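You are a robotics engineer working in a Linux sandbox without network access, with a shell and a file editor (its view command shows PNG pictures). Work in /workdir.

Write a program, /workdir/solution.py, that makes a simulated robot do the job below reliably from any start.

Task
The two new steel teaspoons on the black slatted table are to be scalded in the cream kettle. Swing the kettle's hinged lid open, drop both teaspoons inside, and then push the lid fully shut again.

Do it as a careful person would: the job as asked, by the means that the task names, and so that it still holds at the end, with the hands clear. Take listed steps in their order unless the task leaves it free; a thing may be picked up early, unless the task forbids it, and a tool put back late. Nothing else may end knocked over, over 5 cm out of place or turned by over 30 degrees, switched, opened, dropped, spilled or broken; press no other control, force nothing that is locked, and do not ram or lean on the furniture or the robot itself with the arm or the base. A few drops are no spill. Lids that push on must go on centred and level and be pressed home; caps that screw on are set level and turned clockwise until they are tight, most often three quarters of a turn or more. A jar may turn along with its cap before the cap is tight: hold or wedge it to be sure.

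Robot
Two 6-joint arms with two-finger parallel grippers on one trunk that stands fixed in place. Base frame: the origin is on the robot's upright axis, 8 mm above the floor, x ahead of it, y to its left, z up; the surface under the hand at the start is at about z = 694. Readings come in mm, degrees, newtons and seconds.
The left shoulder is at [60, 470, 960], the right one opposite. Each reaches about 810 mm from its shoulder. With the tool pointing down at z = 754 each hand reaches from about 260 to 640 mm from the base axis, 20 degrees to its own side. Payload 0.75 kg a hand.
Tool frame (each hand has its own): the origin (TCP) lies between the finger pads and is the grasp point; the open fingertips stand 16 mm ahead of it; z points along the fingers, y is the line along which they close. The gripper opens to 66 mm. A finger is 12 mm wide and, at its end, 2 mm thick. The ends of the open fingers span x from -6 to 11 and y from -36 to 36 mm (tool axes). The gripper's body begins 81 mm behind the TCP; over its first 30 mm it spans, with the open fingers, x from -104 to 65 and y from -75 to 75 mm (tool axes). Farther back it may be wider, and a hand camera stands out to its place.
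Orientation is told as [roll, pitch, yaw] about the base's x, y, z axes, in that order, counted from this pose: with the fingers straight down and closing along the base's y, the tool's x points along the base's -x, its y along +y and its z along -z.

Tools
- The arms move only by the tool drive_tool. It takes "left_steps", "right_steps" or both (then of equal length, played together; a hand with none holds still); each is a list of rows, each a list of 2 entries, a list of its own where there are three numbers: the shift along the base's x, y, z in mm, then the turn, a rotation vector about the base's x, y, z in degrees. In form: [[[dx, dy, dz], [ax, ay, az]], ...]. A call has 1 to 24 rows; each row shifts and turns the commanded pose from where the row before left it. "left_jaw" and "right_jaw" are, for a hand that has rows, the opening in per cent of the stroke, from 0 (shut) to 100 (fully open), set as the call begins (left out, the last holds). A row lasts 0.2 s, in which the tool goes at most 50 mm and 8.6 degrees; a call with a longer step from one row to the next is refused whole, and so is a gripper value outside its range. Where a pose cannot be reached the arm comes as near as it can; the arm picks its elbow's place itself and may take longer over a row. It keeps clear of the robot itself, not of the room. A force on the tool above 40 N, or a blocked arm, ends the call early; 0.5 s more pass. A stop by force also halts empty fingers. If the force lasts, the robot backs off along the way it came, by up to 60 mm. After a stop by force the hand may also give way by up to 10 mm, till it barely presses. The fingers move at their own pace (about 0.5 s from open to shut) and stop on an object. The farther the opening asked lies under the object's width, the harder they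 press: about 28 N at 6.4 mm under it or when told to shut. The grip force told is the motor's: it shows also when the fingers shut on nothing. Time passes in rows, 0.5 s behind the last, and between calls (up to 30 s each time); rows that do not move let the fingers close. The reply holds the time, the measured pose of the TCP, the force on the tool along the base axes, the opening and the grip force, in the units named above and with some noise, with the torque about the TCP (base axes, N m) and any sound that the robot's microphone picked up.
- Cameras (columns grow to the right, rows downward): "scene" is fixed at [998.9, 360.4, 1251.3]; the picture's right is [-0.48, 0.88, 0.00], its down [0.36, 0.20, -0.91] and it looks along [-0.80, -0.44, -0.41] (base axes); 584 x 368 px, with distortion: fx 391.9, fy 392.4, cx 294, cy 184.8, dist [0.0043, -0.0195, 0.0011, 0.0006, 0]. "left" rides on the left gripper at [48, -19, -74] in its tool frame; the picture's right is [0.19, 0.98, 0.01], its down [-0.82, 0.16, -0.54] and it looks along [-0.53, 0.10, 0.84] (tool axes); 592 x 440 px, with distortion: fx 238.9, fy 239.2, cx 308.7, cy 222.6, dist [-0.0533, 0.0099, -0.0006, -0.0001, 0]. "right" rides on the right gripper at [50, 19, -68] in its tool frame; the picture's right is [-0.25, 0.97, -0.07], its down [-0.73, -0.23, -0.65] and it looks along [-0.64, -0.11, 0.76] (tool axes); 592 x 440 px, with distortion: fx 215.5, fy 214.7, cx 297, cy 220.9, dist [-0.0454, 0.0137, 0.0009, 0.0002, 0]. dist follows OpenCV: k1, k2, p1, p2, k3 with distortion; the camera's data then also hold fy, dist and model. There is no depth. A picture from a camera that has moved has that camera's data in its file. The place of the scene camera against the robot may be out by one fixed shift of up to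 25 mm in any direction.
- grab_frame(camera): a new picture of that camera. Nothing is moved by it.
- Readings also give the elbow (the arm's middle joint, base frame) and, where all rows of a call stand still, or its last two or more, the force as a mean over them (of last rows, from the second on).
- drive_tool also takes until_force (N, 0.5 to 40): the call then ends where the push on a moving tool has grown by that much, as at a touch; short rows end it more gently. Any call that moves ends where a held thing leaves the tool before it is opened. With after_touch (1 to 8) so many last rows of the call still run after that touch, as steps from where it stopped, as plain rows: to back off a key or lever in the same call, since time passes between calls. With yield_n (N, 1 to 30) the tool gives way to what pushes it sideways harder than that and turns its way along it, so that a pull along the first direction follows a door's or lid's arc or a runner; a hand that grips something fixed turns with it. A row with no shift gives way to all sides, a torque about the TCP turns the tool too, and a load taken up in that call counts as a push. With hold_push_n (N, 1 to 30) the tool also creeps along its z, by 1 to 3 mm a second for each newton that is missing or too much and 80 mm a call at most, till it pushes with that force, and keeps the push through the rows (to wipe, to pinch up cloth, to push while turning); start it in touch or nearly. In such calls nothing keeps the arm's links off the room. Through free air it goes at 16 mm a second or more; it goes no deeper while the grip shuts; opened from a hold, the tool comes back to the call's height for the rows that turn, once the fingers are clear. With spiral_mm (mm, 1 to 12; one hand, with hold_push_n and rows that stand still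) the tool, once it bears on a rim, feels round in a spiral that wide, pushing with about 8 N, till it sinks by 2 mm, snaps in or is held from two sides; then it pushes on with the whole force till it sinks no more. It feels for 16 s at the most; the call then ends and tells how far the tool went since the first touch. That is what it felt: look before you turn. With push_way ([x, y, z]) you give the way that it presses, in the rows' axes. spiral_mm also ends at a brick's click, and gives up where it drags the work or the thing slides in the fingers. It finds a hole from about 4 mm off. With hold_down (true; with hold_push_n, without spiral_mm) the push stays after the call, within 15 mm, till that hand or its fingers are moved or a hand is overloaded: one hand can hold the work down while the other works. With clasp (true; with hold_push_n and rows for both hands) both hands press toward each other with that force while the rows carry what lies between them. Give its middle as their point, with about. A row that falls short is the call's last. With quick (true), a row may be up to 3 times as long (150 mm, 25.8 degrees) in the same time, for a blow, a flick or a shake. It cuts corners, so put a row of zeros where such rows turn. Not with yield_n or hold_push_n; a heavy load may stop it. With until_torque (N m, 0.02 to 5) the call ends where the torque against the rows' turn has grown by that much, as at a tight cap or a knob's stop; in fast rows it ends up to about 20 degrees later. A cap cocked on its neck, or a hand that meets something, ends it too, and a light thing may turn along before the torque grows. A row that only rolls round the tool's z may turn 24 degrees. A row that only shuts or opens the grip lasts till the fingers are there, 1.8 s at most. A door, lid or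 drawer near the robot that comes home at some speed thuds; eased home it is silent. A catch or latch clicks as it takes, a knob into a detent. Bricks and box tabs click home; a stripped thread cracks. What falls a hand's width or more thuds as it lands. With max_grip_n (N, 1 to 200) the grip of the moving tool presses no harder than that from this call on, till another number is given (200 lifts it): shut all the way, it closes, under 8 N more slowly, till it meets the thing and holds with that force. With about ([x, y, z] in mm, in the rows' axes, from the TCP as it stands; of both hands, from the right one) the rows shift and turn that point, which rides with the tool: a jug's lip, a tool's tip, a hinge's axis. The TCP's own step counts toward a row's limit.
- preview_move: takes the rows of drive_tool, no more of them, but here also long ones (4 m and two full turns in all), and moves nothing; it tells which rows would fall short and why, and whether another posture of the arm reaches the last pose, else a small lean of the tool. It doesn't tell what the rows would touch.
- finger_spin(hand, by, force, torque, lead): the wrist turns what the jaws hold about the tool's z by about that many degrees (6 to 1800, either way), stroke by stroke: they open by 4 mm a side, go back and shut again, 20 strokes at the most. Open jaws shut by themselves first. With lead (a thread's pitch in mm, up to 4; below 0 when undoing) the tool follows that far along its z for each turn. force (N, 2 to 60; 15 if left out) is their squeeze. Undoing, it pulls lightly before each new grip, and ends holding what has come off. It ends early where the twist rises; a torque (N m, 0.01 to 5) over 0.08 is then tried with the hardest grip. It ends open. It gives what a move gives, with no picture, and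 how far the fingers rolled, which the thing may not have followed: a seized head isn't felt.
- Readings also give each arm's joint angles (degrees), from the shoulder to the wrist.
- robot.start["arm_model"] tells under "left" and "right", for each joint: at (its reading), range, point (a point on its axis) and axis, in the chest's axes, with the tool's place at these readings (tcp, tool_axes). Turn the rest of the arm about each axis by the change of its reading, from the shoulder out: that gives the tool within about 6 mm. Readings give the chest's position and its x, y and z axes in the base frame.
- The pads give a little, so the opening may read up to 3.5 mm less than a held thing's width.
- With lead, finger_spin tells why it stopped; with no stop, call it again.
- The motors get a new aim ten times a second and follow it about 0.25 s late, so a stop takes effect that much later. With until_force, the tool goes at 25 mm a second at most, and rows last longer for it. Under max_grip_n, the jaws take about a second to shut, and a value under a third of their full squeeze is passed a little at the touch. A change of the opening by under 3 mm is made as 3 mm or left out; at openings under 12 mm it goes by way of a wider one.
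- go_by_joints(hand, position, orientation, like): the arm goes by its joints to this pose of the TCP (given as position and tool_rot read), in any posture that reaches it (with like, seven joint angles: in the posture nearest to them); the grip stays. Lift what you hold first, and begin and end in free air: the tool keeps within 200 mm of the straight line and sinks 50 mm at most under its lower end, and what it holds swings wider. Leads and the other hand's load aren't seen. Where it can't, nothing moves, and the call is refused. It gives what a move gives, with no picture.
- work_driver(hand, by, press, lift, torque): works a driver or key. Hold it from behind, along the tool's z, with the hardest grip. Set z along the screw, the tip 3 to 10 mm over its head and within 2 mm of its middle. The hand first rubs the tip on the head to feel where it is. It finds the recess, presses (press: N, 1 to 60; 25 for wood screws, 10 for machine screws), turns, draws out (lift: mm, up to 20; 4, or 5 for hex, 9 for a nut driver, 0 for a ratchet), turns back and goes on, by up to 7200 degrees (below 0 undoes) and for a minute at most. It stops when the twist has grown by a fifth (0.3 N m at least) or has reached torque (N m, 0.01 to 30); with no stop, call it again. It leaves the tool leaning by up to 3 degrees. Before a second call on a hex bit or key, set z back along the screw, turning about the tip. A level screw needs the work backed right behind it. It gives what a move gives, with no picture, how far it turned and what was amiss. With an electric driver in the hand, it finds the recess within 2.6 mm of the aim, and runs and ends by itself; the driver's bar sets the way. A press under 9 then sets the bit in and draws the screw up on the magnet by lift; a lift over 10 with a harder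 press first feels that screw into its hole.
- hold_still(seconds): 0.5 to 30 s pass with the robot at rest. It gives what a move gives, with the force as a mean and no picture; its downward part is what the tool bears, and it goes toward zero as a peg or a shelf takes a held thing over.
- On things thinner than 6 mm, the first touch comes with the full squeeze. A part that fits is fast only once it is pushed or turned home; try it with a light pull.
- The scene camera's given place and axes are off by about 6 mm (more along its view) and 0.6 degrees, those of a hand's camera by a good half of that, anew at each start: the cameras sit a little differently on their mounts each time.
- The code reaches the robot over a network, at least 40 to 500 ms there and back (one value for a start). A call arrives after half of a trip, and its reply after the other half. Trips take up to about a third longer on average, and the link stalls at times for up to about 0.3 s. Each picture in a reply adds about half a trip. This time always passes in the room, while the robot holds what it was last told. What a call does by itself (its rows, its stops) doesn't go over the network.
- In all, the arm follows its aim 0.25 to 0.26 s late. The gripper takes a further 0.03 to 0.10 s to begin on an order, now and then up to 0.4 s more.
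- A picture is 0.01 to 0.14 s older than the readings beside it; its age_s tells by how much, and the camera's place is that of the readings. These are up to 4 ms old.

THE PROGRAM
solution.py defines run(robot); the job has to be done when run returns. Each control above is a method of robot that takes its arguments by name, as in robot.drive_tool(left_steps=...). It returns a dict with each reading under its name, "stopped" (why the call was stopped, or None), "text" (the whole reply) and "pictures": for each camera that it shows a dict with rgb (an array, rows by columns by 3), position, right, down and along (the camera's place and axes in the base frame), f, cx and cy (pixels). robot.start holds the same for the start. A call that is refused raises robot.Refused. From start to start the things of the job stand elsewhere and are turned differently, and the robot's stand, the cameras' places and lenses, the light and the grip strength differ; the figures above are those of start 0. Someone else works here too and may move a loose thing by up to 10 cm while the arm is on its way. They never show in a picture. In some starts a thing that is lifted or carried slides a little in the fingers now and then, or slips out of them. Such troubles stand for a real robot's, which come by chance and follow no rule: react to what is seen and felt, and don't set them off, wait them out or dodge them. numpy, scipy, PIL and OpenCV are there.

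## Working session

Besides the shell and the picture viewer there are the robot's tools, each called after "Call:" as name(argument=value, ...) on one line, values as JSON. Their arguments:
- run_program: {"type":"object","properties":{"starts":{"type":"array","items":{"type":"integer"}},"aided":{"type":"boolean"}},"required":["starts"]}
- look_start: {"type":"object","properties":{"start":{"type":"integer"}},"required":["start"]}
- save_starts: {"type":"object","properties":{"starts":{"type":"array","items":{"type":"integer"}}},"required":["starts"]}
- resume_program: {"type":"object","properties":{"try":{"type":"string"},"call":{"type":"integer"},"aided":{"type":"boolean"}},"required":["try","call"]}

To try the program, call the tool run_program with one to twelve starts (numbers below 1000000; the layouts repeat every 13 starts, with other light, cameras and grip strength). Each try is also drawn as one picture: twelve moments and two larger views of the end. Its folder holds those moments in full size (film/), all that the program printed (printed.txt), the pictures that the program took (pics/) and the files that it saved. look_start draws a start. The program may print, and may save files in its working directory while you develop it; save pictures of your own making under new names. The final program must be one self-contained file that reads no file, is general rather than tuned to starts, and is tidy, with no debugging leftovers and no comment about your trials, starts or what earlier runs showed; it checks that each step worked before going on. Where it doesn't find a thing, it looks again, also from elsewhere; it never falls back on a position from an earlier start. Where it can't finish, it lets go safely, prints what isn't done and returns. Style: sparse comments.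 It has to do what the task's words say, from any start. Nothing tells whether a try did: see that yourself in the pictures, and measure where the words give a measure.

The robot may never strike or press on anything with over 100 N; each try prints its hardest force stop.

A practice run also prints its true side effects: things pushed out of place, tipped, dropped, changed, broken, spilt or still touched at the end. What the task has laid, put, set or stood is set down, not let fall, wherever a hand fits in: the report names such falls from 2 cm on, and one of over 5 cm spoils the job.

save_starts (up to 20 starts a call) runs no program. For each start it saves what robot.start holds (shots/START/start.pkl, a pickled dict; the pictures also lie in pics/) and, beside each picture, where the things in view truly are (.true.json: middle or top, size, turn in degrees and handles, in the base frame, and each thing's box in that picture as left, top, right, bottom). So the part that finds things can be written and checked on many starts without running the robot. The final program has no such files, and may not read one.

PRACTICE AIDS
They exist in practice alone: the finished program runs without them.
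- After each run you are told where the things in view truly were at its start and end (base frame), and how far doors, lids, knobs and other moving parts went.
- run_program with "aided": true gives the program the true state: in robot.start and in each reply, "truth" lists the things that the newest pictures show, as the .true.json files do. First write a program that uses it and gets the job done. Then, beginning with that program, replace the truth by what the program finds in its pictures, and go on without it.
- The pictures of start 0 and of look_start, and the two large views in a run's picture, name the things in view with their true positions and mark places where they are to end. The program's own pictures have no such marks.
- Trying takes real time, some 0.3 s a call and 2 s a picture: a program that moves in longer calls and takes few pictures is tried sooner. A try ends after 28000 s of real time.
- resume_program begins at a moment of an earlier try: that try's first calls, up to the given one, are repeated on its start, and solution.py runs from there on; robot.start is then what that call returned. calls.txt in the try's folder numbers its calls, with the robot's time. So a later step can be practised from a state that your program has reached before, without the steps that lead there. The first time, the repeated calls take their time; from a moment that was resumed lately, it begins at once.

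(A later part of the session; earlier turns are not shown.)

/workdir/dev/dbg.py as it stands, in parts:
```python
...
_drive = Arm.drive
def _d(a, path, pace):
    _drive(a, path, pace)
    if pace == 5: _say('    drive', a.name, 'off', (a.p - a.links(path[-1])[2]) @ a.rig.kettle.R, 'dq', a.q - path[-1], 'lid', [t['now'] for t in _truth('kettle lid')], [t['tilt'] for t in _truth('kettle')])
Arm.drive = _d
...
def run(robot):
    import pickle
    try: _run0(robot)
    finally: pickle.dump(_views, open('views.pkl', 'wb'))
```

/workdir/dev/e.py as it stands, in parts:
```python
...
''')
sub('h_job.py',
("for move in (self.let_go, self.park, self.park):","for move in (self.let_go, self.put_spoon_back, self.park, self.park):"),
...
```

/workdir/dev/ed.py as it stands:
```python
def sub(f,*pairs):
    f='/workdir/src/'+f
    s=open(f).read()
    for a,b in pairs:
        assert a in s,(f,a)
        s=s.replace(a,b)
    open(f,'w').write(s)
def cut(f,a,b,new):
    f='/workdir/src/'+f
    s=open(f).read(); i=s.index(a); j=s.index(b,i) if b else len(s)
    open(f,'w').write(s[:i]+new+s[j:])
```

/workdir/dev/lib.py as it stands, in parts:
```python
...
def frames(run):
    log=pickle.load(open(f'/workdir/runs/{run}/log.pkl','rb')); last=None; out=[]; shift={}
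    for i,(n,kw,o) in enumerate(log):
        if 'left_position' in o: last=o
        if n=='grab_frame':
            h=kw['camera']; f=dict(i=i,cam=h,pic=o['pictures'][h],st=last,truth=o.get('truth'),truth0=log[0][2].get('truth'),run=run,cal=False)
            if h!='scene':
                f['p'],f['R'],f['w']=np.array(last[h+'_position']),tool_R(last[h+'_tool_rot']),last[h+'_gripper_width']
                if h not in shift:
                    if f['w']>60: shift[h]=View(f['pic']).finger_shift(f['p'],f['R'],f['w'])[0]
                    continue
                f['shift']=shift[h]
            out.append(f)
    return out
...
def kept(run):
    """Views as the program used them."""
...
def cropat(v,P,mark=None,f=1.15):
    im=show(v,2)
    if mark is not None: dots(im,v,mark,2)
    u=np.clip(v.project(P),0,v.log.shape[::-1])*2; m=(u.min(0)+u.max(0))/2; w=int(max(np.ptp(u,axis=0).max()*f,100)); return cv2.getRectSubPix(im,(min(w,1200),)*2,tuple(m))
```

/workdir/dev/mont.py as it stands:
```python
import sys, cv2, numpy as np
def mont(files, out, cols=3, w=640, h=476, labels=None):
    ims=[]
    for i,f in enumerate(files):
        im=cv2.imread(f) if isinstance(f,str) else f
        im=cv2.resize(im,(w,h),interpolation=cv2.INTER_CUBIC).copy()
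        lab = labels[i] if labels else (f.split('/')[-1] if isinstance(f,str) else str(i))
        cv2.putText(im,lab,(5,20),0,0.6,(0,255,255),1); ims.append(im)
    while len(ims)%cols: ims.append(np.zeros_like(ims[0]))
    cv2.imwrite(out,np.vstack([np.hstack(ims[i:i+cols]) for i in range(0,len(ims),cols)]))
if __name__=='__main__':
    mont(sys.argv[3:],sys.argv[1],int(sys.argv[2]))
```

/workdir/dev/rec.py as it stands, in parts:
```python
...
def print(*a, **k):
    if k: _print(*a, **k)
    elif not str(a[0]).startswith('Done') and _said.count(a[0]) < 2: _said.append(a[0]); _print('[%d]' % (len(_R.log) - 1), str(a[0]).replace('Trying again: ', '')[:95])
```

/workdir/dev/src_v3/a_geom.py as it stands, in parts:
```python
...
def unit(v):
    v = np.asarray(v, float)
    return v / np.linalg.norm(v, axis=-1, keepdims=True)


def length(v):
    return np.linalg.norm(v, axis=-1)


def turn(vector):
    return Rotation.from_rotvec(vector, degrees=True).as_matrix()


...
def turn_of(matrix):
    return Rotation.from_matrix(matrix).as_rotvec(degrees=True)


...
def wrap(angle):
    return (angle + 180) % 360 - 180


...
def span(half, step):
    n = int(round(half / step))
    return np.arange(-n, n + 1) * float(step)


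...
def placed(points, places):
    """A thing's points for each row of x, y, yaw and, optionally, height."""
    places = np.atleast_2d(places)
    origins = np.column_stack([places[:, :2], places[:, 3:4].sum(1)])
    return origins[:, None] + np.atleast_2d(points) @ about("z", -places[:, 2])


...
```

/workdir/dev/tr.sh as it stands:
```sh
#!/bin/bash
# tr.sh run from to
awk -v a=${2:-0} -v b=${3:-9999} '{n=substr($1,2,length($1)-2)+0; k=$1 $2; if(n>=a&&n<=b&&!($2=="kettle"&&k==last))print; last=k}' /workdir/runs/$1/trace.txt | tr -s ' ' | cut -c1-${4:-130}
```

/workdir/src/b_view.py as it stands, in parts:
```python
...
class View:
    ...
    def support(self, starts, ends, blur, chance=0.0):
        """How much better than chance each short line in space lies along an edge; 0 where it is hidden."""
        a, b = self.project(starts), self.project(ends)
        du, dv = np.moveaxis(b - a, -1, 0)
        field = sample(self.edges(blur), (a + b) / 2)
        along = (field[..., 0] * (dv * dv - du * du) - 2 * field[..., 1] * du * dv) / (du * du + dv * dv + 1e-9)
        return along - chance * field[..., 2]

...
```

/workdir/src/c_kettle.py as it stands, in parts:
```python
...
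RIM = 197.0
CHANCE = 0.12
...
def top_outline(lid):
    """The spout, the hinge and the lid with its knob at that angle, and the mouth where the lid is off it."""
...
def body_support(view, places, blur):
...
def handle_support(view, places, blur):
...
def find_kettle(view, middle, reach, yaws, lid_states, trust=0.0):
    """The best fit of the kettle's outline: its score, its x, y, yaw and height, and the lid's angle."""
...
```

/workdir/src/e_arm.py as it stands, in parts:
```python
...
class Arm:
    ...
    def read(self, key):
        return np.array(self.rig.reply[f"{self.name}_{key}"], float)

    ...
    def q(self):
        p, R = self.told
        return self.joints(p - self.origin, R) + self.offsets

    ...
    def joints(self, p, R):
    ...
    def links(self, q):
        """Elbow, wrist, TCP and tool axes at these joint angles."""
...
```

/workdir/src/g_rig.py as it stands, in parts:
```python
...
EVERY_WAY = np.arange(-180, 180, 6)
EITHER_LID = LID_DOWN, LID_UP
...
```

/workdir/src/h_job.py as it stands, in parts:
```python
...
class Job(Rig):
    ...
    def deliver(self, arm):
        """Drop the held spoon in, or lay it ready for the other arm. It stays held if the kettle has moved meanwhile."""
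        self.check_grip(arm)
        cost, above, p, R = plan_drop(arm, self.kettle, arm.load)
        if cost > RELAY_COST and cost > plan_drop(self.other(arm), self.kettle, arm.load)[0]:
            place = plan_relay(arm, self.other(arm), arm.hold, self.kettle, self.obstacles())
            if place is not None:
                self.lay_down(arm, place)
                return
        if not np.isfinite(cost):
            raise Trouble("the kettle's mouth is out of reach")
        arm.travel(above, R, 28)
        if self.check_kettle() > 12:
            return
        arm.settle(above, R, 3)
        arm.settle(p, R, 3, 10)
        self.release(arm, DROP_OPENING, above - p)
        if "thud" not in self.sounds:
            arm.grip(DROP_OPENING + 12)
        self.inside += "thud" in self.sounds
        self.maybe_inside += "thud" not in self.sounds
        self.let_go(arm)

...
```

View /workdir/dev/m1.png

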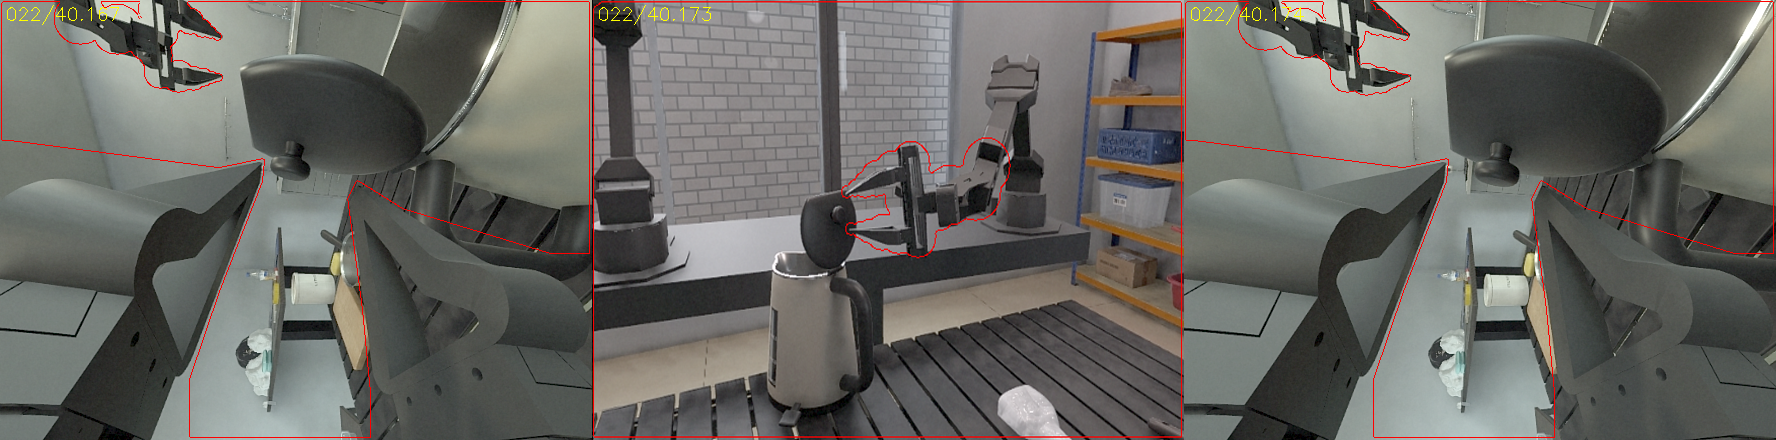

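```bash
cd /workdir/dev && cat > t55.py <<'EOF'
# joint torques at the ends of free moves, signed by the way each joint last moved
from lib import *
class R0: pass
def arms(log):
    r=R0(); r.robot=R0(); r.robot.start=r.reply=log[0][2]; return r,{h:Arm(r,h,0.) for h in('left','right')}
def torques(a):
    p,R=a.links(a.q+1e-3*np.eye(6))[2:]
    return np.degrees(p-a.p)@a.read('wrist_force')+turn_of(R@a.R.T)*1e3@a.read('wrist_torque')
def data(d):
    log=pickle.load(open(d+'/log.pkl','rb')); r,A=arms(log); out={h:[] for h in A}
    cmd={h:A[h].told for h in A}
    for i,(n,kw,o) in enumerate(log):
        if n!='drive_tool': continue
        h='left' if 'left_steps' in kw else 'right'; a=A[h]; q0=a.q; t0=torques(a); c0=a.joints(*cmd[h]); r.reply=o
        p,R=cmd[h]; cs=[c0]
        for s,t in kw[h+'_steps']: p,R=p+s,turn(t)@R; cs.append(a.joints(p,R))
        cmd[h]=p,R
        if o['stopped']: cmd={g:A[g].told for g in A}; continue
        out[h].append((i,q0,a.q,np.array(cs),t0,torques(a)))
    return out
if __name__=='__main__':
  for d in sorted(glob.glob('/workdir/runs/'+sys.argv[1])):
    for h,D in data(d).items():
        fr=[];gv=[];sg=[]
        for j in range(6):
            M=[(np.sign(q[j]-q0[j]),t[j],cs[-1,j]-q[j]) for i,q0,q,cs,t0,t in D if abs(q[j]-q0[j])>2 and len(cs)>3 and (cs[-1,j]-cs[-4,j])*(q[j]-q0[j])>0]
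            M=np.array(M); fr.append((np.median(M[M[:,0]>0,1])-np.median(M[M[:,0]<0,1]))/2); gv.append((np.median(M[M[:,0]>0,2])-np.median(M[M[:,0]<0,2]))/2)
            X=np.array([(t[j],cs[-1,j]-q[j]) for i,q0,q,cs,t0,t in D]); k=np.polyfit(*X.T,1); sg.append((k[0],np.std(X[:,1]-np.polyval(k,X[:,0]))))
        print(d[-7:],h[0],'Nm',np.array(fr),'deg',np.array(gv),'give',np.array(sg)[:,0],'res',np.array(sg)[:,1])
EOF
python t55.py '022_start4*' | tr -s ' '
```

```text
start40 l Nm [-0.71 -0.35 -4.07 -0.2 -2.66 0.01] deg [ 0.09 1.5 0.85 0.66 -0.01 0.32] give [-0.02 -0.41 -0.28 -1.41 0.07 0.06] res [0.38 1.55 1.44 2.97 1.49 3.75]
start40 r Nm [-0.18 0.47 -4.45 0.18 0.18 -0.04] deg [0.32 0.67 0.64 0.25 0.2 0.09] give [-0.05 -0.3 -0.14 1.1 0.1 6.51] res [0.45 1.11 0.66 1.65 0.85 2.05]
start41 l Nm [-0.8 -0.22 -3.83 -0.07 -1.35 -0.02] deg [0.35 0.88 0.52 0.15 0.2 0.21] give [-0.09 -0.31 -0.1 0.7 -0.11 -2.56] res [0.47 0.9 1.02 3.25 0.77 3.49]
start41 r Nm [-0.98 -1.07 -3.58 0.17 1.07 -0.04] deg [0.34 1. 0.56 0.21 0.19 0.22] give [-0.1 -0.22 -0.13 -0.83 0.08 -0.98] res [0.34 0.93 0.67 1.22 0.59 1.4 ]
start42 l Nm [-0.63 -0.27 -3.72 -0.19 0.02 -0.01] deg [ 0.39 0.99 0.25 0.28 0.29 -0.03] give [-0.09 -0.37 -0.07 -0.34 -0.01 8.3 ] res [0.56 1.03 0.86 1.28 0.66 1.38]
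start42 r Nm [-0.29 0.25 -3.82 -0.14 -0.14 -0.02] deg [0.31 0.62 0.48 0.33 1.12 0.28] give [-0.1 -0.28 0.02 0.01 -0.27 -0.33] res [0.36 0.78 0.91 0.62 1.37 0.61]
start43 l Nm [-0.83 -0.41 -4.62 -0.06 -1.97 -0.01] deg [0.09 1.22 0.34 0.9 1.17 0.16] give [-0.01 -0.25 -0.13 -1.53 -0.13 5.31] res [0.46 0.9 0.9 2.69 1.11 2.58]
start43 r Nm [-1.21 -0.55 -3.48 -0.02 0.37 -0.03] deg [0.16 0.99 0.51 0.11 0.26 0.11] give [-0.03 -0.26 -0.14 -0.38 0.02 0.42] res [0.33 0.99 0.65 1.15 0.71 1.07]
start44 l Nm [-0.61 0.04 -3.99 -0.21 -0.43 -0.01] deg [0.26 0.94 0.96 0.19 0.39 0.25] give [-0.08 -0.24 -0.17 -0.06 -0.04 5.88] res [0.49 0.79 1. 1.23 0.99 1.33]
start44 r Nm [ 0.3 0.24 -4.48 0.35 -0.84 -0. ] deg [ 0.12 0.74 0.7 0.09 0.17 -0.61] give [-0.03 -0.31 -0.1 -0.38 -0.08 8.76] res [0.31 0.74 0.68 1.37 1. 1.29]
start45 l Nm [-0.87 0.64 -4.38 -0.12 -3.17 -0.01] deg [0.2 1.04 0.82 0.7 0.18 0.21] give [-0.09 -0.23 -0.24 0.51 0.04 5.29] res [0.44 1.06 1.17 2.06 1.13 2.21]
start45 r Nm [-1.21 -0.23 -3.26 -0.18 0.67 -0.03] deg [0.36 1.1 0.48 0.57 0.24 0.03] give [-0.08 -0.29 -0.2 -0.74 0.11 -0.43] res [0.42 0.84 0.57 0.9 0.93 1.01]
start46 l Nm [-0.64 -0.02 -3.55 -0.15 -1.53 -0.02] deg [0.1 0.7 0.22 0.68 0.93 0.38] give [ 0. -0.29 -0.14 -0.14 -0.13 -2.09] res [0.38 1. 0.93 0.98 1.29 1.17]
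start46 r Nm [-0.47 0.35 -3.71 -0.21 0.33 -0.03] deg [ 0.33 0.79 1.22 0.03 -0.22 0.42] give [ 0.02 -0.33 -0.06 -0.12 -0.06 -2.88] res [0.29 0.9 1.44 0.61 1.07 0.56]
start47 l Nm [-0.73 -0.04 -4.7 -0.04 -2.47 -0.01] deg [ 0.17 1.11 0.73 0.5 0.74 -0.72] give [ 0.02 -0.26 -0.09 0.3 -0.16 -2.76] res [0.34 0.85 1.07 2.13 1.6 2.22]
start47 r Nm [-0.39 0.5 -4.7 -0.1 -1.76 -0.01] deg [ 0.1 0.83 0.52 0.48 0.59 -0.05] give [-0.05 -0.26 -0.09 -0.2 -0.17 -0.56] res [0.26 0.88 0.62 0.78 1.14 0.85]
start49 l Nm [-0.85 0.07 -3.51 -0.23 -1.98 -0.03] deg [ 0.31 0.85 0.31 0.65 0.15 -0.12] give [-0.1 -0.28 -0.09 -1.01 -0.11 -4.62] res [0.42 0.99 1.18 2.67 0.98 2.61]
start49 r Nm [-0.83 -0.55 -2.86 -0.19 0.39 -0.03] deg [0.33 1.01 0.32 0.17 0.02 0.18] give [-0.13 -0.27 -0.1 -0.78 0.04 -2.48] res [0.32 0.92 0.76 0.87 0.71 0.99]
```

```bash
cd /workdir/dev && cat > t56.py <<'EOF'
# lost motion at reversals in short moves
from t55 import *
rows=[]
for k,d in enumerate(sorted(glob.glob('/workdir/runs/02[012]_*'))):
    log=pickle.load(open(d+'/log.pkl','rb')); r,A=arms(log)
    for h,D in data(d).items():
        for j in range(3):
            # states in which the joint has just moved
            S=[(i,np.sign(q[j]-q0[j]),cs[-1,j]-q[j],q) for i,q0,q,cs,t0,t in D if abs(q[j]-q0[j])>.25 and np.abs(np.diff(cs[:,j])).sum()<abs(cs[-1,j]-cs[0,j])+.2 and (log[i][2][h+'_gripper_width']>26 or 1<log[i][2][h+'_gripper_width']<8)]
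            for a,b in zip(S,S[1:]):
                if a[1]!=b[1] and np.abs(a[3]-b[3])[:3].max()<8 and b[0]-a[0]<7:
                    w=A[h].links(b[3])[1]; rows.append((k,h=='left',j,length((w-A[h].shoulder)[:2]),(b[2]-a[2])*b[1]/2))
rows=np.array(rows); np.save('rev.npy',rows)
for j in range(3):
    X=rows[rows[:,2]==j]; print('joint',j,len(X))
    for lo in range(250,700,75):
        m=(X[:,3]>=lo)&(X[:,3]<lo+75)
        if m.sum()>3: print('  reach',lo,m.sum(),np.percentile(X[m,4],[10,50,90]))
    k=np.polyfit(X[:,3],X[:,4],1); res=X[:,4]/np.polyval(k,X[:,3]); g=X[:,0]*2+X[:,1]
    m=[res[g==u] for u in np.unique(g) if (g==u).sum()>2]
    print('  fit',k*[1000,1],'between',np.std([np.median(x) for x in m]),'within',np.median([x.std() for x in m]), np.sort([np.median(x) for x in m]))
EOF
python t56.py
```

```text
joint 0 119
  reach 250 5 [0.   0.08 0.18]
  reach 325 12 [0.04 0.08 0.17]
  reach 400 31 [0.03 0.13 0.22]
  reach 475 58 [0.04 0.08 0.17]
  reach 550 13 [0.05 0.06 0.17]
  fit [-0.04  0.12] between 0.33821137777395144 within 0.4384358849815523 [0.53 0.58 0.58 0.62 0.67 0.68 0.82 0.86 1.03 1.05 1.08 1.2  1.22 1.25 1.36 1.56 1.6 ]
joint 1 226
  reach 325 7 [0.84 1.05 1.23]
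  reach 400 21 [0.99 1.25 1.45]
  reach 475 124 [1.08 1.32 1.57]
  reach 550 73 [1.16 1.43 1.67]
  fit [1.79 0.4 ] between 0.0912127797222192 within 0.09478899803984724 [0.83 0.84 0.85 0.86 0.87 0.87 0.9  0.91 0.93 0.93 0.93 0.93 0.93 0.95 0.96 0.96 0.97 0.97 0.97 0.98 0.99 1.   1.01 1.02 1.02 1.02 1.03 1.04 1.04 1.05 1.05 1.06 1.08 1.09 1.1  1.14 1.16 1.17 1.19]
joint 2 329
  reach 250 4 [0.39 0.52 0.58]
  reach 325 33 [0.22 0.37 0.69]
  reach 400 52 [0.18 0.34 0.56]
  reach 475 164 [0.08 0.33 0.61]
  reach 550 76 [-0.08  0.3   0.62]
  fit [-0.56  0.61] between 0.35004924528143916 within 0.503550379486741 [-0.51  0.37  0.64  0.67  0.7   0.78  0.78  0.79  0.79  0.79  0.8   0.83  0.83  0.86  0.87  0.89  0.89  0.91  0.91  0.94  0.95  0.95  0.97  0.98  0.98  1.    1.02  1.03  1.04  1.05  1.06  1.08  1.1   1.13  1.14  1.16
  1.18  1.19  1.26  1.29  1.31  1.33  1.47  1.49  1.52  1.54  1.57  1.57  1.65]
```

```bash
cd /workdir/dev && python - <<'EOF'
from ed import *
sub('h_job.py',('''"""Drop the held spoon in, or lay it ready for the other arm. It stays held if the kettle has moved meanwhile."""''','''"""Drop the held spoon in, or lay it ready for the other arm. It stays held if the kettle has moved."""'''))
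s=open('dbg.py').read()
s=s.replace('''def _d(a, path, pace):
    _drive(a, path, pace)
''','''_drives = []
def _d(a, path, pace):
    q0, l0 = a.q, a.lead.copy()
    _drive(a, path, pace)
    _drives.append((len(_R.log) - 1, a.name, pace, q0, l0, path[-1], a.q, a.links(path[-1])[2] - a.links(q0)[2], a.p - a.links(path[-1])[2], len(path), length((a.links(a.q)[1] - a.shoulder)[:2])))
''').replace("finally: pickle.dump(_views, open('views.pkl', 'wb'))","finally: pickle.dump(_views, open('views.pkl', 'wb')); pickle.dump(_drives, open('drives.pkl', 'wb'))")
open('dbg.py','w').write(s)
EOF
./mk.sh dev/dbg.py
```

```text
(no output)
```

Call:
run_program(starts=[52,53,54,55,56,61], aided=true)

```text
start 52: the program ran to its end; ended at 405 s after 200 calls; force stops 0; side effects: none; picture: runs/023_start52/film.png
truly, at the start (base frame, mm): kettle lid middle [456.0, -113.0, 894.0], turned to -0.0 degrees (shut 0.0, open 82.0); teaspoon middle [457.0, 121.0, 703.0], turned 3.0 degrees; kettle middle [441.0, -90.0, 793.0], turned 123.0 degrees; teaspoon middle [329.0, 269.0, 703.0], turned 35.0 degrees; kettle switch middle [509.0, -17.0, 718.0], turned to -0.0 degrees (shut 0.0, open 14.0)
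truly, at the end (base frame, mm): kettle lid middle [449.0, -114.0, 894.0], turned to -0.0 degrees (shut 0.0, open 82.0); kettle middle [435.0, -90.0, 793.0], turned 120.0 degrees; paper cup middle [473.0, -597.0, 752.0], turned -87.0 degrees
truly, parts that move: kettle lid turns from 0 (shut) to 82 (open) degrees: -0 at the start, -0 to 82 on the way, -0 at the end; kettle switch turns from 0 (shut) to 14 (open) degrees: -0 at the start, -0 to -0 on the way, 0 at the end

start 53: the program ran to its end; ended at 490 s after 238 calls; force stops 0; side effects: kettle was pushed out of place; picture: runs/023_start53/film.png
truly, at the start (base frame, mm): kettle lid middle [367.0, -168.0, 907.0], turned to -0.0 degrees (shut 0.0, open 82.0); teaspoon middle [359.0, 71.0, 715.0], turned -68.0 degrees; kettle middle [391.0, -154.0, 806.0], turned 32.0 degrees; teaspoon middle [365.0, 280.0, 715.0], turned -1.0 degrees; kettle switch middle [462.0, -223.0, 730.0], turned to -0.0 degrees (shut 0.0, open 14.0)
truly, at the end (base frame, mm): kettle lid middle [363.0, -172.0, 907.0], turned to -0.0 degrees (shut 0.0, open 82.0); kettle middle [390.0, -178.0, 806.0], turned -10.0 degrees; paper cup middle [494.0, -580.0, 764.0], turned -51.0 degrees
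truly, parts that move: kettle lid turns from 0 (shut) to 82 (open) degrees: -0 at the start, -0 to 82 on the way, -0 at the end; kettle switch turns from 0 (shut) to 14 (open) degrees: -0 at the start, -0 to -0 on the way, 0 at the end
[211] the kettle's handle is out of reach

start 54: the program ran to its end; ended at 468 s after 208 calls; force stops 0; side effects: none; picture: runs/023_start54/film.png
truly, at the start (base frame, mm): kettle lid middle [501.0, -285.0, 896.0], turned to -0.0 degrees (shut 0.0, open 82.0); teaspoon middle [417.0, -25.0, 704.0], turned 49.0 degrees; kettle middle [509.0, -258.0, 795.0], turned 75.0 degrees; teaspoon middle [414.0, 162.0, 704.0], turned -50.0 degrees
truly, at the end (base frame, mm): kettle lid middle [500.0, -289.0, 896.0], turned to -0.0 degrees (shut 0.0, open 82.0); kettle middle [508.0, -262.0, 795.0], turned 74.0 degrees; teaspoon middle [498.0, -299.0, 718.0], turned 24.0 degrees; paper cup middle [408.0, -734.0, 753.0], turned -71.0 degrees
truly, parts that move: kettle lid turns from 0 (shut) to 82 (open) degrees: -0 at the start, -0 to 82 on the way, -0 at the end; kettle switch turns from 0 (shut) to 14 (open) degrees: -0 at the start, -0 to -0 on the way, 0 at the end

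start 55: the program ran to its end; ended at 385 s after 181 calls; force stops 0; side effects: none; picture: runs/023_start55/film.png
truly, at the start (base frame, mm): kettle lid middle [485.0, -35.0, 896.0], turned to -0.0 degrees (shut 0.0, open 82.0); teaspoon middle [382.0, 188.0, 704.0], turned -56.0 degrees; kettle middle [478.0, -62.0, 795.0], turned -104.0 degrees; teaspoon middle [306.0, 234.0, 704.0], turned -86.0 degrees; paper cup middle [571.0, -572.0, 753.0], turned -92.0 degrees
truly, at the end (base frame, mm): kettle lid middle [424.0, -105.0, 896.0], turned to -0.0 degrees (shut 0.0, open 82.0); teaspoon middle [410.0, -97.0, 727.0], turned 75.0 degrees; kettle middle [415.0, -132.0, 795.0], turned -108.0 degrees
truly, parts that move: kettle lid turns from 0 (shut) to 82 (open) degrees: -0 at the start, -0 to 82 on the way, -0 at the end; kettle switch turns from 0 (shut) to 14 (open) degrees: -0 at the start, -0 to -0 on the way, 0 at the end
[46] the kettle has moved

start 56: the program ran to its end; ended at 473 s after 229 calls; force stops 0; side effects: none; picture: runs/023_start56/film.png
truly, at the start (base frame, mm): kettle lid middle [496.0, -257.0, 897.0], turned to -0.0 degrees (shut 0.0, open 82.0); teaspoon middle [365.0, 91.0, 706.0], turned -18.0 degrees; kettle middle [493.0, -229.0, 797.0], turned 97.0 degrees; teaspoon middle [452.0, 241.0, 706.0], turned 119.0 degrees
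truly, at the end (base frame, mm): kettle lid middle [490.0, -265.0, 897.0], turned to -0.0 degrees (shut 0.0, open 82.0); kettle middle [489.0, -237.0, 797.0], turned 93.0 degrees; teaspoon middle [482.0, -257.0, 720.0], turned 37.0 degrees; paper cup middle [391.0, -663.0, 755.0], turned -108.0 degrees; burnt milk pan middle [592.0, -596.0, 748.0], turned -45.0 degrees
truly, parts that move: kettle lid turns from 0 (shut) to 82 (open) degrees: -0 at the start, -0 to 82 on the way, -0 at the end; kettle switch turns from 0 (shut) to 14 (open) degrees: -0 at the start, -0 to -0 on the way, 0 at the end

start 61: the program ran to its end; ended at 391 s after 186 calls; force stops 0; side effects: none; picture: runs/023_start61/film.png
truly, at the start (base frame, mm): kettle lid middle [354.0, -170.0, 898.0], turned to -0.0 degrees (shut 0.0, open 82.0); teaspoon middle [399.0, 3.0, 706.0], turned 18.0 degrees; kettle middle [380.0, -179.0, 797.0], turned -18.0 degrees; teaspoon middle [376.0, 108.0, 706.0], turned -37.0 degrees
truly, at the end (base frame, mm): kettle lid middle [357.0, -172.0, 898.0], turned to -0.0 degrees (shut 0.0, open 82.0); kettle middle [383.0, -181.0, 797.0], turned -19.0 degrees; teaspoon middle [377.0, -174.0, 773.0], turned 143.0 degrees; paper cup middle [408.0, -679.0, 755.0], turned -45.0 degrees
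truly, parts that move: kettle lid turns from 0 (shut) to 82 (open) degrees: -0 at the start, -0 to 81.9 on the way, -0 at the end; kettle switch turns from 0 (shut) to 14 (open) degrees: -0 at the start, -0 to -0 on the way, 0 at the end
```

```bash
cd /workdir/dev && ./tr.sh 023_start53 20 240 150 | grep -E "slide|reach_knob|put_|stand|drive"; ./tr.sh 023_start53 22 25 150;  ./tr.sh 023_start53 205 240 150; cat ../runs/023_start53/printed.txt
```

```text
[41] > slide_kettle K[ 369.6 -140.2 31.8 0. ]
[55] drive right off [-0.6 -2.5 -4.8] dq [-0.1 0.4 0.2 -0.4 -0.1 -0.3] lid [-0.0] [0]
[76] > reach_knob left [ 75. -50. 0.]
[97] drive left off [-1.8 -0.8 2.7] dq [-0.4 -0.3 0.4 0.1 -1.3 -0.7] lid [19.3] [1]
[101] drive left off [ 3.2 -0.1 6. ] dq [-0.1 -1.1 1. -0.4 -1.6 0.8] lid [49.7] [0]
[102] drive left off [-0.8 1. 2.7] dq [-0.2 -0.8 1.1 -0.9 -0.5 0.6] lid [71.3] [0]
[103] drive left off [-5.9 0.3 2.8] dq [-0.5 -0.2 0.1 -0.5 0.2 0.8] lid [82.0] [1]
[157] > reach_knob left [ 75. -50. 0.]
[172] drive left off [-0.3 -1. 2.8] dq [ 0.2 0.7 -1.7 1. 1.2 -1.4] lid [53.6] [0]
[173] drive left off [-5.1 1.8 -0.4] dq [-0.2 0.2 -0.7 1.1 1.6 -0.3] lid [22.6] [0]
[174] drive left off [-2.9 1.8 1. ] dq [-0. -0.2 0.2 -1.1 0.7 1. ] lid [2.5] [0]
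[191] > stand_back 
[195] > put_kettle_back 
[195] > slide_kettle K[ 374. -174. 31.8 0. ]
[207] drive right off [-0.7 6.4 -3.4] dq [ 0.5 0.7 -0.5 0.5 0.4 1.2] lid [-0.0] [0]
[211] > slide_kettle K[ 374. -174. 31.8 0. ]
[211] > stand_back 
[219] > put_kettle_back 
[219] > slide_kettle K[ 372.8 -174.5 -12.2 0. ]
[230] drive right off [-2.5 0. -6.1] dq [ 0.4 0.9 -0.2 -0.5 0.5 -0.4] lid [-0.0] [0]
[237] > stand_back 
[22] kettle scene (0.16 [ 358.5 -159.5 -92.2 0. ] 0.00) err [-6. 10.] -123.7 true lid -0.0
[24] learn right [-0.3 -0.2 0.1 -2.3 -1.6 -1.8] [ 0.1 -0.2 -0. ] [ 0. 0. 709.9] res [-0.2 -0.1 0.1] -2.6
[24] kettle right (0.27 [ 374. -174. 31.8 -1. ] 0.00) err [ 9.5 -4.5] 0.3 true lid -0.0
[25] kettle scene (0.15 [ 359.2 -157. 38. 2.5] 0.00) err [-5.2 12.5] 6.5 true lid -0.0
[205] settle right off [0.7 0.6 0.1] F [-15.5 -14.4 -2.4] w 51.7
[206] pinch 23.1
[207] drive right off [-0.7 6.4 -3.4] dq [ 0.5 0.7 -0.5 0.5 0.4 1.2] lid [-0.0] [0]
[211] kettle scene (0.13 [ 368.8 -169.2 33.2 -2.5] 0.00) err [ 8.7 -7.4] 2.6 true lid -0.0
[211] > slide_kettle K[ 374. -174. 31.8 0. ]
[211] > stand_back 
[212] kettle scene (0.17 [ 369.8 -166. 93.5 -0.2] 0.00) err [ 9.7 -4.2] 62.8 true lid -0.0
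[215] learn right [ 0.2 0. 0.1 -2.3 -1.6 -1.3] [ 0.1 -0.2 -0. ] [ -0.1 -0.1 708.4] res [ 0.2 -0. 0. ] -1.1
[215] kettle right (0.23 [ 367.2 -169.5 29. 4.5] 0.00) err [ 7.2 -7.7] -1.7 true lid -0.0
[217] kettle scene (0.13 [ 368.2 -168. 32.5 -1. ] 0.00) err [ 8.2 -6.2] 1.8 true lid -0.0
[219] learn right [ 0.1 0. 0.1 -2.3 -1.6 -1.4] [ 0.1 -0.2 -0. ] [ -0.1 -0.1 708.3] res [ 0.1 0. -0. ] -0.7
[219] kettle right (0.18 [ 365.8 -168. 31.2 1.5] 0.00) err [ 5.7 -6.2] 0.6 true lid -0.0
[219] > put_kettle_back 
[219] > slide_kettle K[ 372.8 -174.5 -12.2 0. ]
[222] kettle scene (0.12 [ 369.2 -166.8 33. -0.8] 0.00) err [ 9.2 -4.9] 2.3 true lid -0.0
[223] learn right [ 0.1 0. 0.1 -2.3 -1.6 -1.4] [ 0.1 -0.2 -0. ] [ -0.1 -0.1 708.3] res [-0. -0. -0.] 0.3
[223] kettle right (0.05 [ 369. -168. 30.2 -0.5] 0.00) err [ 9. -6.2] -0.4 true lid -0.0
[223] align right [ -0.2 -0.5 708.3]
[224] settle right off [-0.7 -1.5 0.5] F [4.8 3.7 6.3] w 51.9
[225] kettle scene (0.11 [ 369.8 -166.2 33.2 -0.5] 0.00) err [ 9.7 -4.4] 2.6 true lid -0.0
[226] learn right [ 0.1 0.1 0.1 -2.3 -1.6 -1.4] [ 0.1 -0.2 -0. ] [ -0.2 -0.5 708.3] res [ 0. -0.1 -0. ] 0.4
[226] kettle right (0.05 [ 369.5 -167.5 31. -0.8] 0.00) err [ 9.5 -5.7] 0.3 true lid -0.0
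[226] align right [ -0.3 -1. 708.3]
[228] settle right off [-0.1 0.5 -0.7] F [-8.4 -6.4 0.7] w 51.9
[229] pinch 22.7
[230] drive right off [-2.5 0. -6.1] dq [ 0.4 0.9 -0.2 -0.5 0.5 -0.4] lid [-0.0] [0]
[234] kettle scene (0.17 [ 368.8 -174.5 -12.5 -1.5] 0.00) err [ 8.3 -1.7] -2.8 true lid -0.0
[237] learn right [ 0.1 0. 0.1 -2.3 -1.6 -1.4] [ 0.1 -0.2 -0. ] [ -0.3 -1. 708.4] res [ 0. 0. -0.] 1.7
[237] kettle right (0.18 [ 364.2 -176.5 -10. 2.2] 0.00) err [ 3.8 -3.7] -0.3 true lid -0.0
[237] > stand_back 
[211] the kettle's handle is out of reach
```

```bash
cd /workdir/dev && grep -E "^\[(39|211)\]" ../runs/023_start53/trace.txt | tr -s ' ' | cut -c1-120; cat > t50.py <<'EOF'
from lib import *
V={v.i:v for v in kept('023_start53') if v.kind=='kettle'}
ims=[]
for i,dys in ((212,(None,0,62)),(22,(None,0,-124))):
    v=V[i]
    for dy in dys:
        s,pl,lid=find_kettle(v,v.k,[16,16],v.k[2]+(dy or 0)+span(8,4),[[0.]],0.)
        P=placed(np.vstack([top_outline(0.)[0],np.linspace([66, 0, 178.7], [102, 0, 178.7], 8), np.linspace([120.6, 0, 150], [124.5, 0, 75], 9)]),pl)[0]
        t=v.support(*(placed(points, pl) for points in top_outline(0.)), .6, CHANCE)[0]
        print(i,dy,round(s,3),pl,[round(x.sum(),1) for x in np.split(t,[24,48,53,102,126])],body_support(v,pl[None],.6).sum(),handle_support(v,pl[None],.6).sum())
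        box=placed(np.array([[x,y,z] for x in (-110,110) for y in (-110,110) for z in (20,230)],float),v.k)[0]
        ims.append(cv2.resize(cropat(v,box,None if dy is None else P,1.0),(480,480)))
cv2.imwrite('m1.png',np.vstack([np.hstack(ims[:3]),np.hstack(ims[3:])]))
EOF
python t50.py | sed 's/np.float..//g'
```

```text
[39] kettle scene (0.15 [ 374. -174. 30.8 0. ] 0.00) err [ 9.5 -4.5] -0.7 true lid -0.0
[39] kettle scene (0.16 [ 375.5 -172.2 38.5 -0.2] 0.00) err [11. -2.7] 7.0 true lid -0.0
[39] kettle scene (0.12 [ 374. -175.2 34.5 -2.5] 76.00) err [ 9.5 -5.7] 3.0 true lid -0.0
[39] kettle scene (0.15 [ 373.2 -178.8 38.2 -3.5] 82.00) err [ 8.8 -9.2] 6.8 true lid -0.0
[211] kettle scene (0.13 [ 368.8 -169.2 33.2 -2.5] 0.00) err [ 8.7 -7.4] 2.6 true lid -0.0
[211] kettle scene (0.14 [ 369. -169. 33.2 -3.5] 0.00) err [ 9. -7.2] 2.6 true lid -0.0
[211] kettle scene (0.12 [ 369. -169. 33.2 -3.2] 82.00) err [ 9. -7.2] 2.6 true lid -0.0
[211] kettle scene (0.16 [ 369.5 -167.5 76.5 -2.8] 82.00) err [ 9.5 -5.7] 45.8 true lid -0.0
[211] > slide_kettle K[ 374. -174. 31.8 0. ]
[211] > stand_back 
212 None 0.14 [ 367.05 -174.56   41.67   -6.  ] [(0.8), (-0.9), (2.0), (7.1), (-0.8), (0.3)] 20.45297418413224 5.0017131656507186
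212 0 0.14 [ 367.05 -174.56   41.67   -6.  ] [(0.8), (-0.9), (2.0), (7.1), (-0.8), (0.3)] 20.45297418413224 5.0017131656507186
212 62 0.172 [ 369.8  -166.06   93.42   -0.25] [(8.2), (6.6), (-0.3), (1.5), (-1.1), (3.9)] 19.406676916629227 1.3203148926770971
22 None 0.159 [ 358.73 -159.52   38.21    1.25] [(-0.7), (1.3), (0.5), (6.9), (0.7), (-0.7)] 19.50401517641099 9.228911654338832
22 0 0.159 [ 358.73 -159.52   38.21    1.25] [(-0.7), (1.3), (0.5), (6.9), (0.7), (-0.7)] 19.50401517641099 9.228911654338832
22 -124 0.162 [ 358.98 -158.27  -92.29    0.5 ] [(3.3), (7.8), (1.3), (5.4), (-2.6), (1.3)] 20.807696368692906 0.0
```

View /workdir/dev/m1.png

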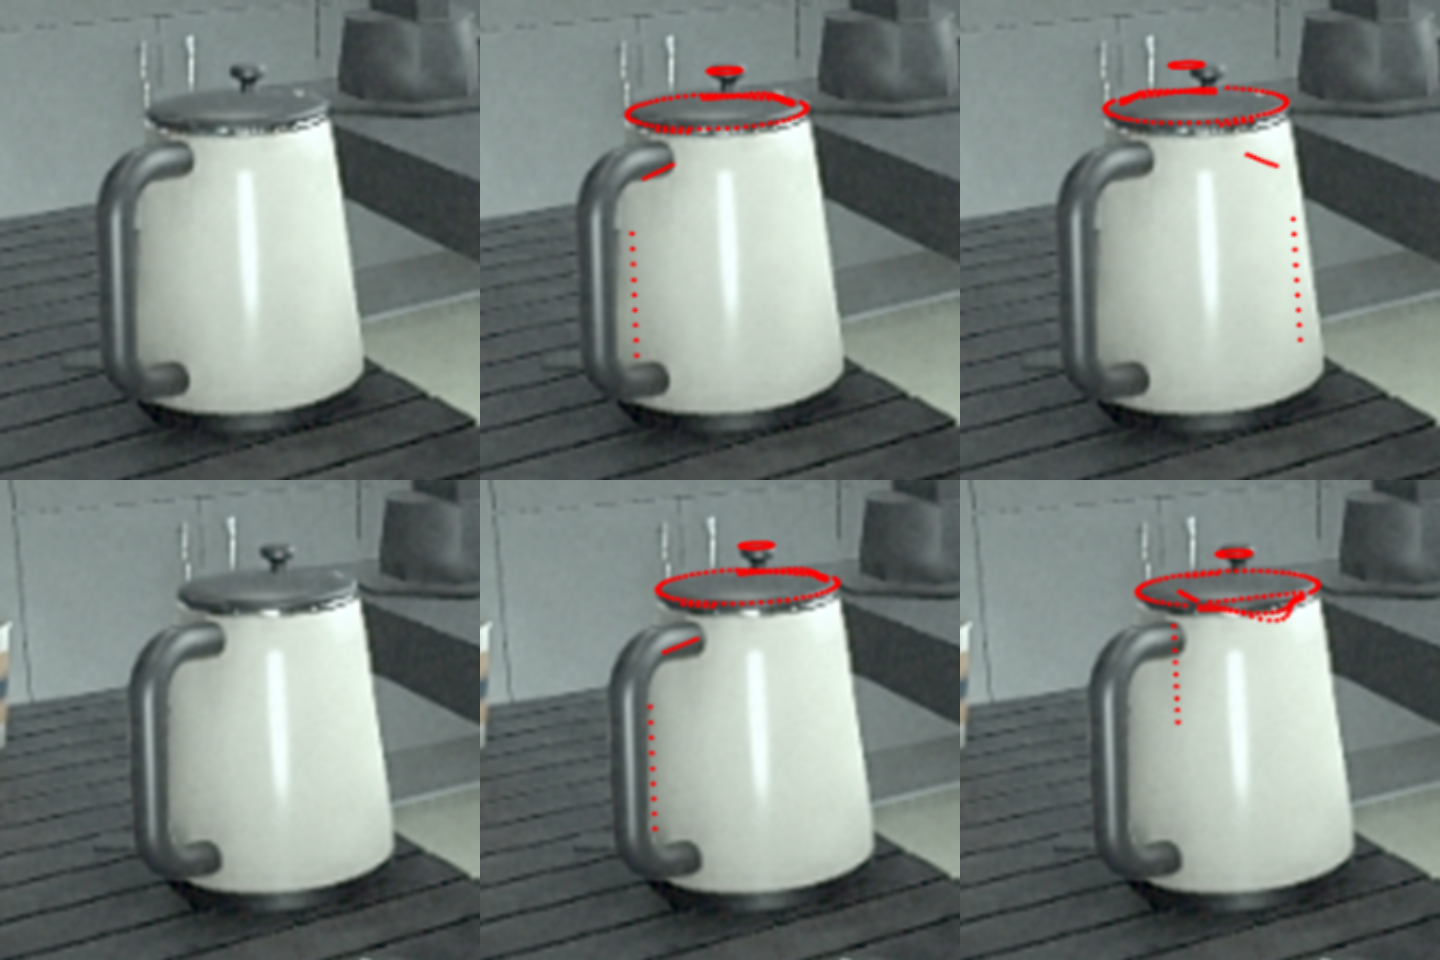

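```bash
cd /workdir/dev && cat > t57.py <<'EOF'
# margins of the true yaw and lid state
from lib import *
import lib
from multiprocessing import Pool
MODE=sys.argv[1]
if MODE!='0':
    _s=View.support; P=float(MODE)
    def sup(v,a,b,blur,chance=0.):
        s=_s(v,a,b,blur,chance)
        if not chance: return s
        return s*length(np.cross(unit(b-a),unit(a-v.p)))**P
    View.support=sup
def job(run):
    out=[]; seen=set()
    for v in kept(run):
        if v.kind!='kettle' or v.i in seen or v.k is None or 5<v.lid<70: continue
        seen.add(v.i)
        if v.cam=='scene':
            if v.i<26 or min(length(np.array(v.st[h+'_position'][:2])-v.k[:2]) for h in('left','right'))<250: continue
            kind='scene'
        else:
            d=v.p-[*v.k[:2],RIM]
            if length(d)<200: continue
            kind='hand'
        o=int(v.lid>60); tr=find_kettle(v,v.k,[16,16],v.k[2]+span(6,6),[EITHER_LID[o]])
        wy=find_kettle(v,tr[1],[8,8],v.k[2]+np.arange(42,320,6),[EITHER_LID[o]])
        wl=find_kettle(v,tr[1],[8,8],EVERY_WAY,[EITHER_LID[1-o]])
        rise=np.degrees(np.arcsin(unit(v.p-[*v.k[:2],RIM])[2]))
        out.append((v.name,kind,o,rise,tr[0],tr[0]-wy[0] if abs(wrap(wy[1][2]-v.k[2]))>15 else .2,tr[0]-wl[0],wrap(tr[1][2]-v.k[2])))
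    return out
if __name__=='__main__':
    runs=[os.path.basename(d) for g in sys.argv[2:] for d in sorted(glob.glob('/workdir/runs/'+g))]
    R=sum(Pool(2).map(job,runs),[]); pickle.dump(R,open(f'km{MODE}.pkl','wb'))
    for kind in('scene','hand'):
        for o in(0,1):
            X=np.array([r[3:] for r in R if r[1]==kind and r[2]==o]); pc=lambda x:np.round(np.percentile(x,[0,5,50])*100,1)
            print(kind,o,len(X),'score',pc(X[:,1]),'yaw margin',pc(X[:,2]),'lid margin',pc(X[:,3]),'yaw err',np.percentile(abs(X[:,4]),[50,95,100]))
    print([(r[0],r[2],int(r[3]),round(float(r[6]),3)) for r in sorted(R,key=lambda r:r[6]) if r[1]=='hand'][:8])
EOF
export OMP_NUM_THREADS=1; time python t57.py 0 '02[0-3]_*'
```

```text
scene 0 153 score [ 9.7 12.7 19.5] yaw margin [-3.5 -0.6  4.1] lid margin [-3.5  0.4  4.6] yaw err [ 0.5   5.75 11.  ]
scene 1 168 score [16.1 18.6 23.4] yaw margin [ 4.4  6.5 12.2] lid margin [3.6 4.3 8.9] yaw err [0.75 3.91 6.5 ]
hand 0 141 score [15.9 17.4 22.4] yaw margin [ 2.8  4.8 10. ] lid margin [-0.4  2.4  6.1] yaw err [0.75 3.   7.5 ]
hand 1 58 score [ 9.3  9.7 15. ] yaw margin [1.4 1.7 7.5] lid margin [2.  3.  8.1] yaw err [1.   2.82 3.75]
[('023/52.28', 0, 56, -0.004), ('022/49.29', 0, 51, 0.001), ('021/37.29', 0, 51, 0.006), ('020/20.28', 0, 50, 0.011), ('021/17.29', 0, 26, 0.015), ('020/17.24', 0, 60, 0.017), ('022/40.108', 1, 59, 0.02), ('022/35.188', 1, 61, 0.022)]
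real	7m26.975s
user	13m42.557s
sys	0m12.896s
```

```bash
cd /workdir/dev && export OMP_NUM_THREADS=1; time python t57.py 1 '02[0-3]_*'
```

```text
Still running in the background as job /tmp/bash_jobs.1000/c6e32d000167 (pid 8296).
```

```bash
cat /tmp/bash_jobs.1000/c6e32d000167/stdout; cd /workdir/dev; cat > t58.py <<'EOF'
from lib import *
for g in sys.argv[1:]:
    D=[x for d in sorted(glob.glob('/workdir/runs/'+g)) for x in pickle.load(open(d+'/drives.pkl','rb'))]
    print(g,len(D))
    for name,f in (('long',lambda x:x[2]>=28),('mid',lambda x:5<x[2]<28 and length(x[7])>14),('short',lambda x:5<x[2]<28 and length(x[7])<=14),('swing',lambda x:x[2]==5)):
        X=[x for x in D if f(x)]; e=np.array([length(x[8]) for x in X]); s=''
        for j in range(3):
            rev=[(x[5]-x[6])[j]*np.sign((x[5]-x[3])[j]) for x in X if x[4][j]*(x[5]-x[3])[j]<0 and abs((x[5]-x[3])[j])>.4]
            same=[(x[5]-x[6])[j]*np.sign((x[5]-x[3])[j]) for x in X if x[4][j]*(x[5]-x[3])[j]>0 and abs((x[5]-x[3])[j])>.4]
            s+=f' j{j} rev {np.percentile(rev,[10,50,90])} same {np.percentile(same,[10,50,90])}'
        print(' ',name,len(X),np.percentile(e,[50,90,99]),s)
EOF
python t58.py '023_*' | tr -s ' '
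```

```text
scene 0 153 score [ 9.  11.2 16. ] yaw margin [-2.9 -0.6  3.2] lid margin [-0.4  1.1  4.2] yaw err [0.75 4.1  5.5 ]
scene 1 168 score [14.5 16.1 20.2] yaw margin [ 4.9  5.8 10.7] lid margin [3.1 3.6 8.2] yaw err [0.5  3.75 4.5 ]
hand 0 141 score [11.5 14.3 18.8] yaw margin [1.9 4.2 9.3] lid margin [-0.9  2.1  5.3] yaw err [0.75 2.5  8.25]
hand 1 58 score [ 7.4  9.3 13.4] yaw margin [1.7 3.1 7.8] lid margin [3.4 3.7 7.5] yaw err [1.   2.82 3.75]
[('022/49.29', 0, 51, -0.009), ('023/52.28', 0, 56, -0.003), ('021/37.29', 0, 51, 0.004), ('020/17.24', 0, 60, 0.005), ('021/17.29', 0, 26, 0.006), ('020/20.28', 0, 50, 0.006), ('021/33.27', 0, 51, 0.019), ('021/37.215', 0, 41, 0.021)]
023_* 618
 long 235 [ 6.06 18.87 32.13] j0 rev [-0.63 0.06 1. ] same [-0.43 0.09 0.57] j1 rev [-0.93 0.06 1.46] same [-0.21 1.25 2.7 ] j2 rev [-1.07 0.61 2.43] same [-1.77 0.7 6.55]
 mid 157 [ 4.44 13.97 29.28] j0 rev [-0.46 -0.22 -0.05] same [-0.18 -0.02 0.12] j1 rev [-0.49 0.98 2.07] same [-0.28 0.17 1.05] j2 rev [-1.67 -0.41 0.47] same [-1.16 -0.06 0.85]
 short 175 [ 2.52 6.58 26.2 ] j0 rev [-0.26 -0.26 -0.26] same [-0.19 0.11 0.22] j1 rev [0.46 0.61 0.85] same [-0.25 0.34 1.17] j2 rev [-0.48 -0. 0.38] same [-0.45 0.07 0.69]
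 swing 51 [3.93 7.04 9.73] j0 rev [-0.29 -0.06 0.19] same [-0.35 0.07 0.43] j1 rev [-2.52 0.54 1.13] same [-0.54 0.22 0.74] j2 rev [-1.31 -0.3 1.16] same [-1.05 0.14 0.69]
```

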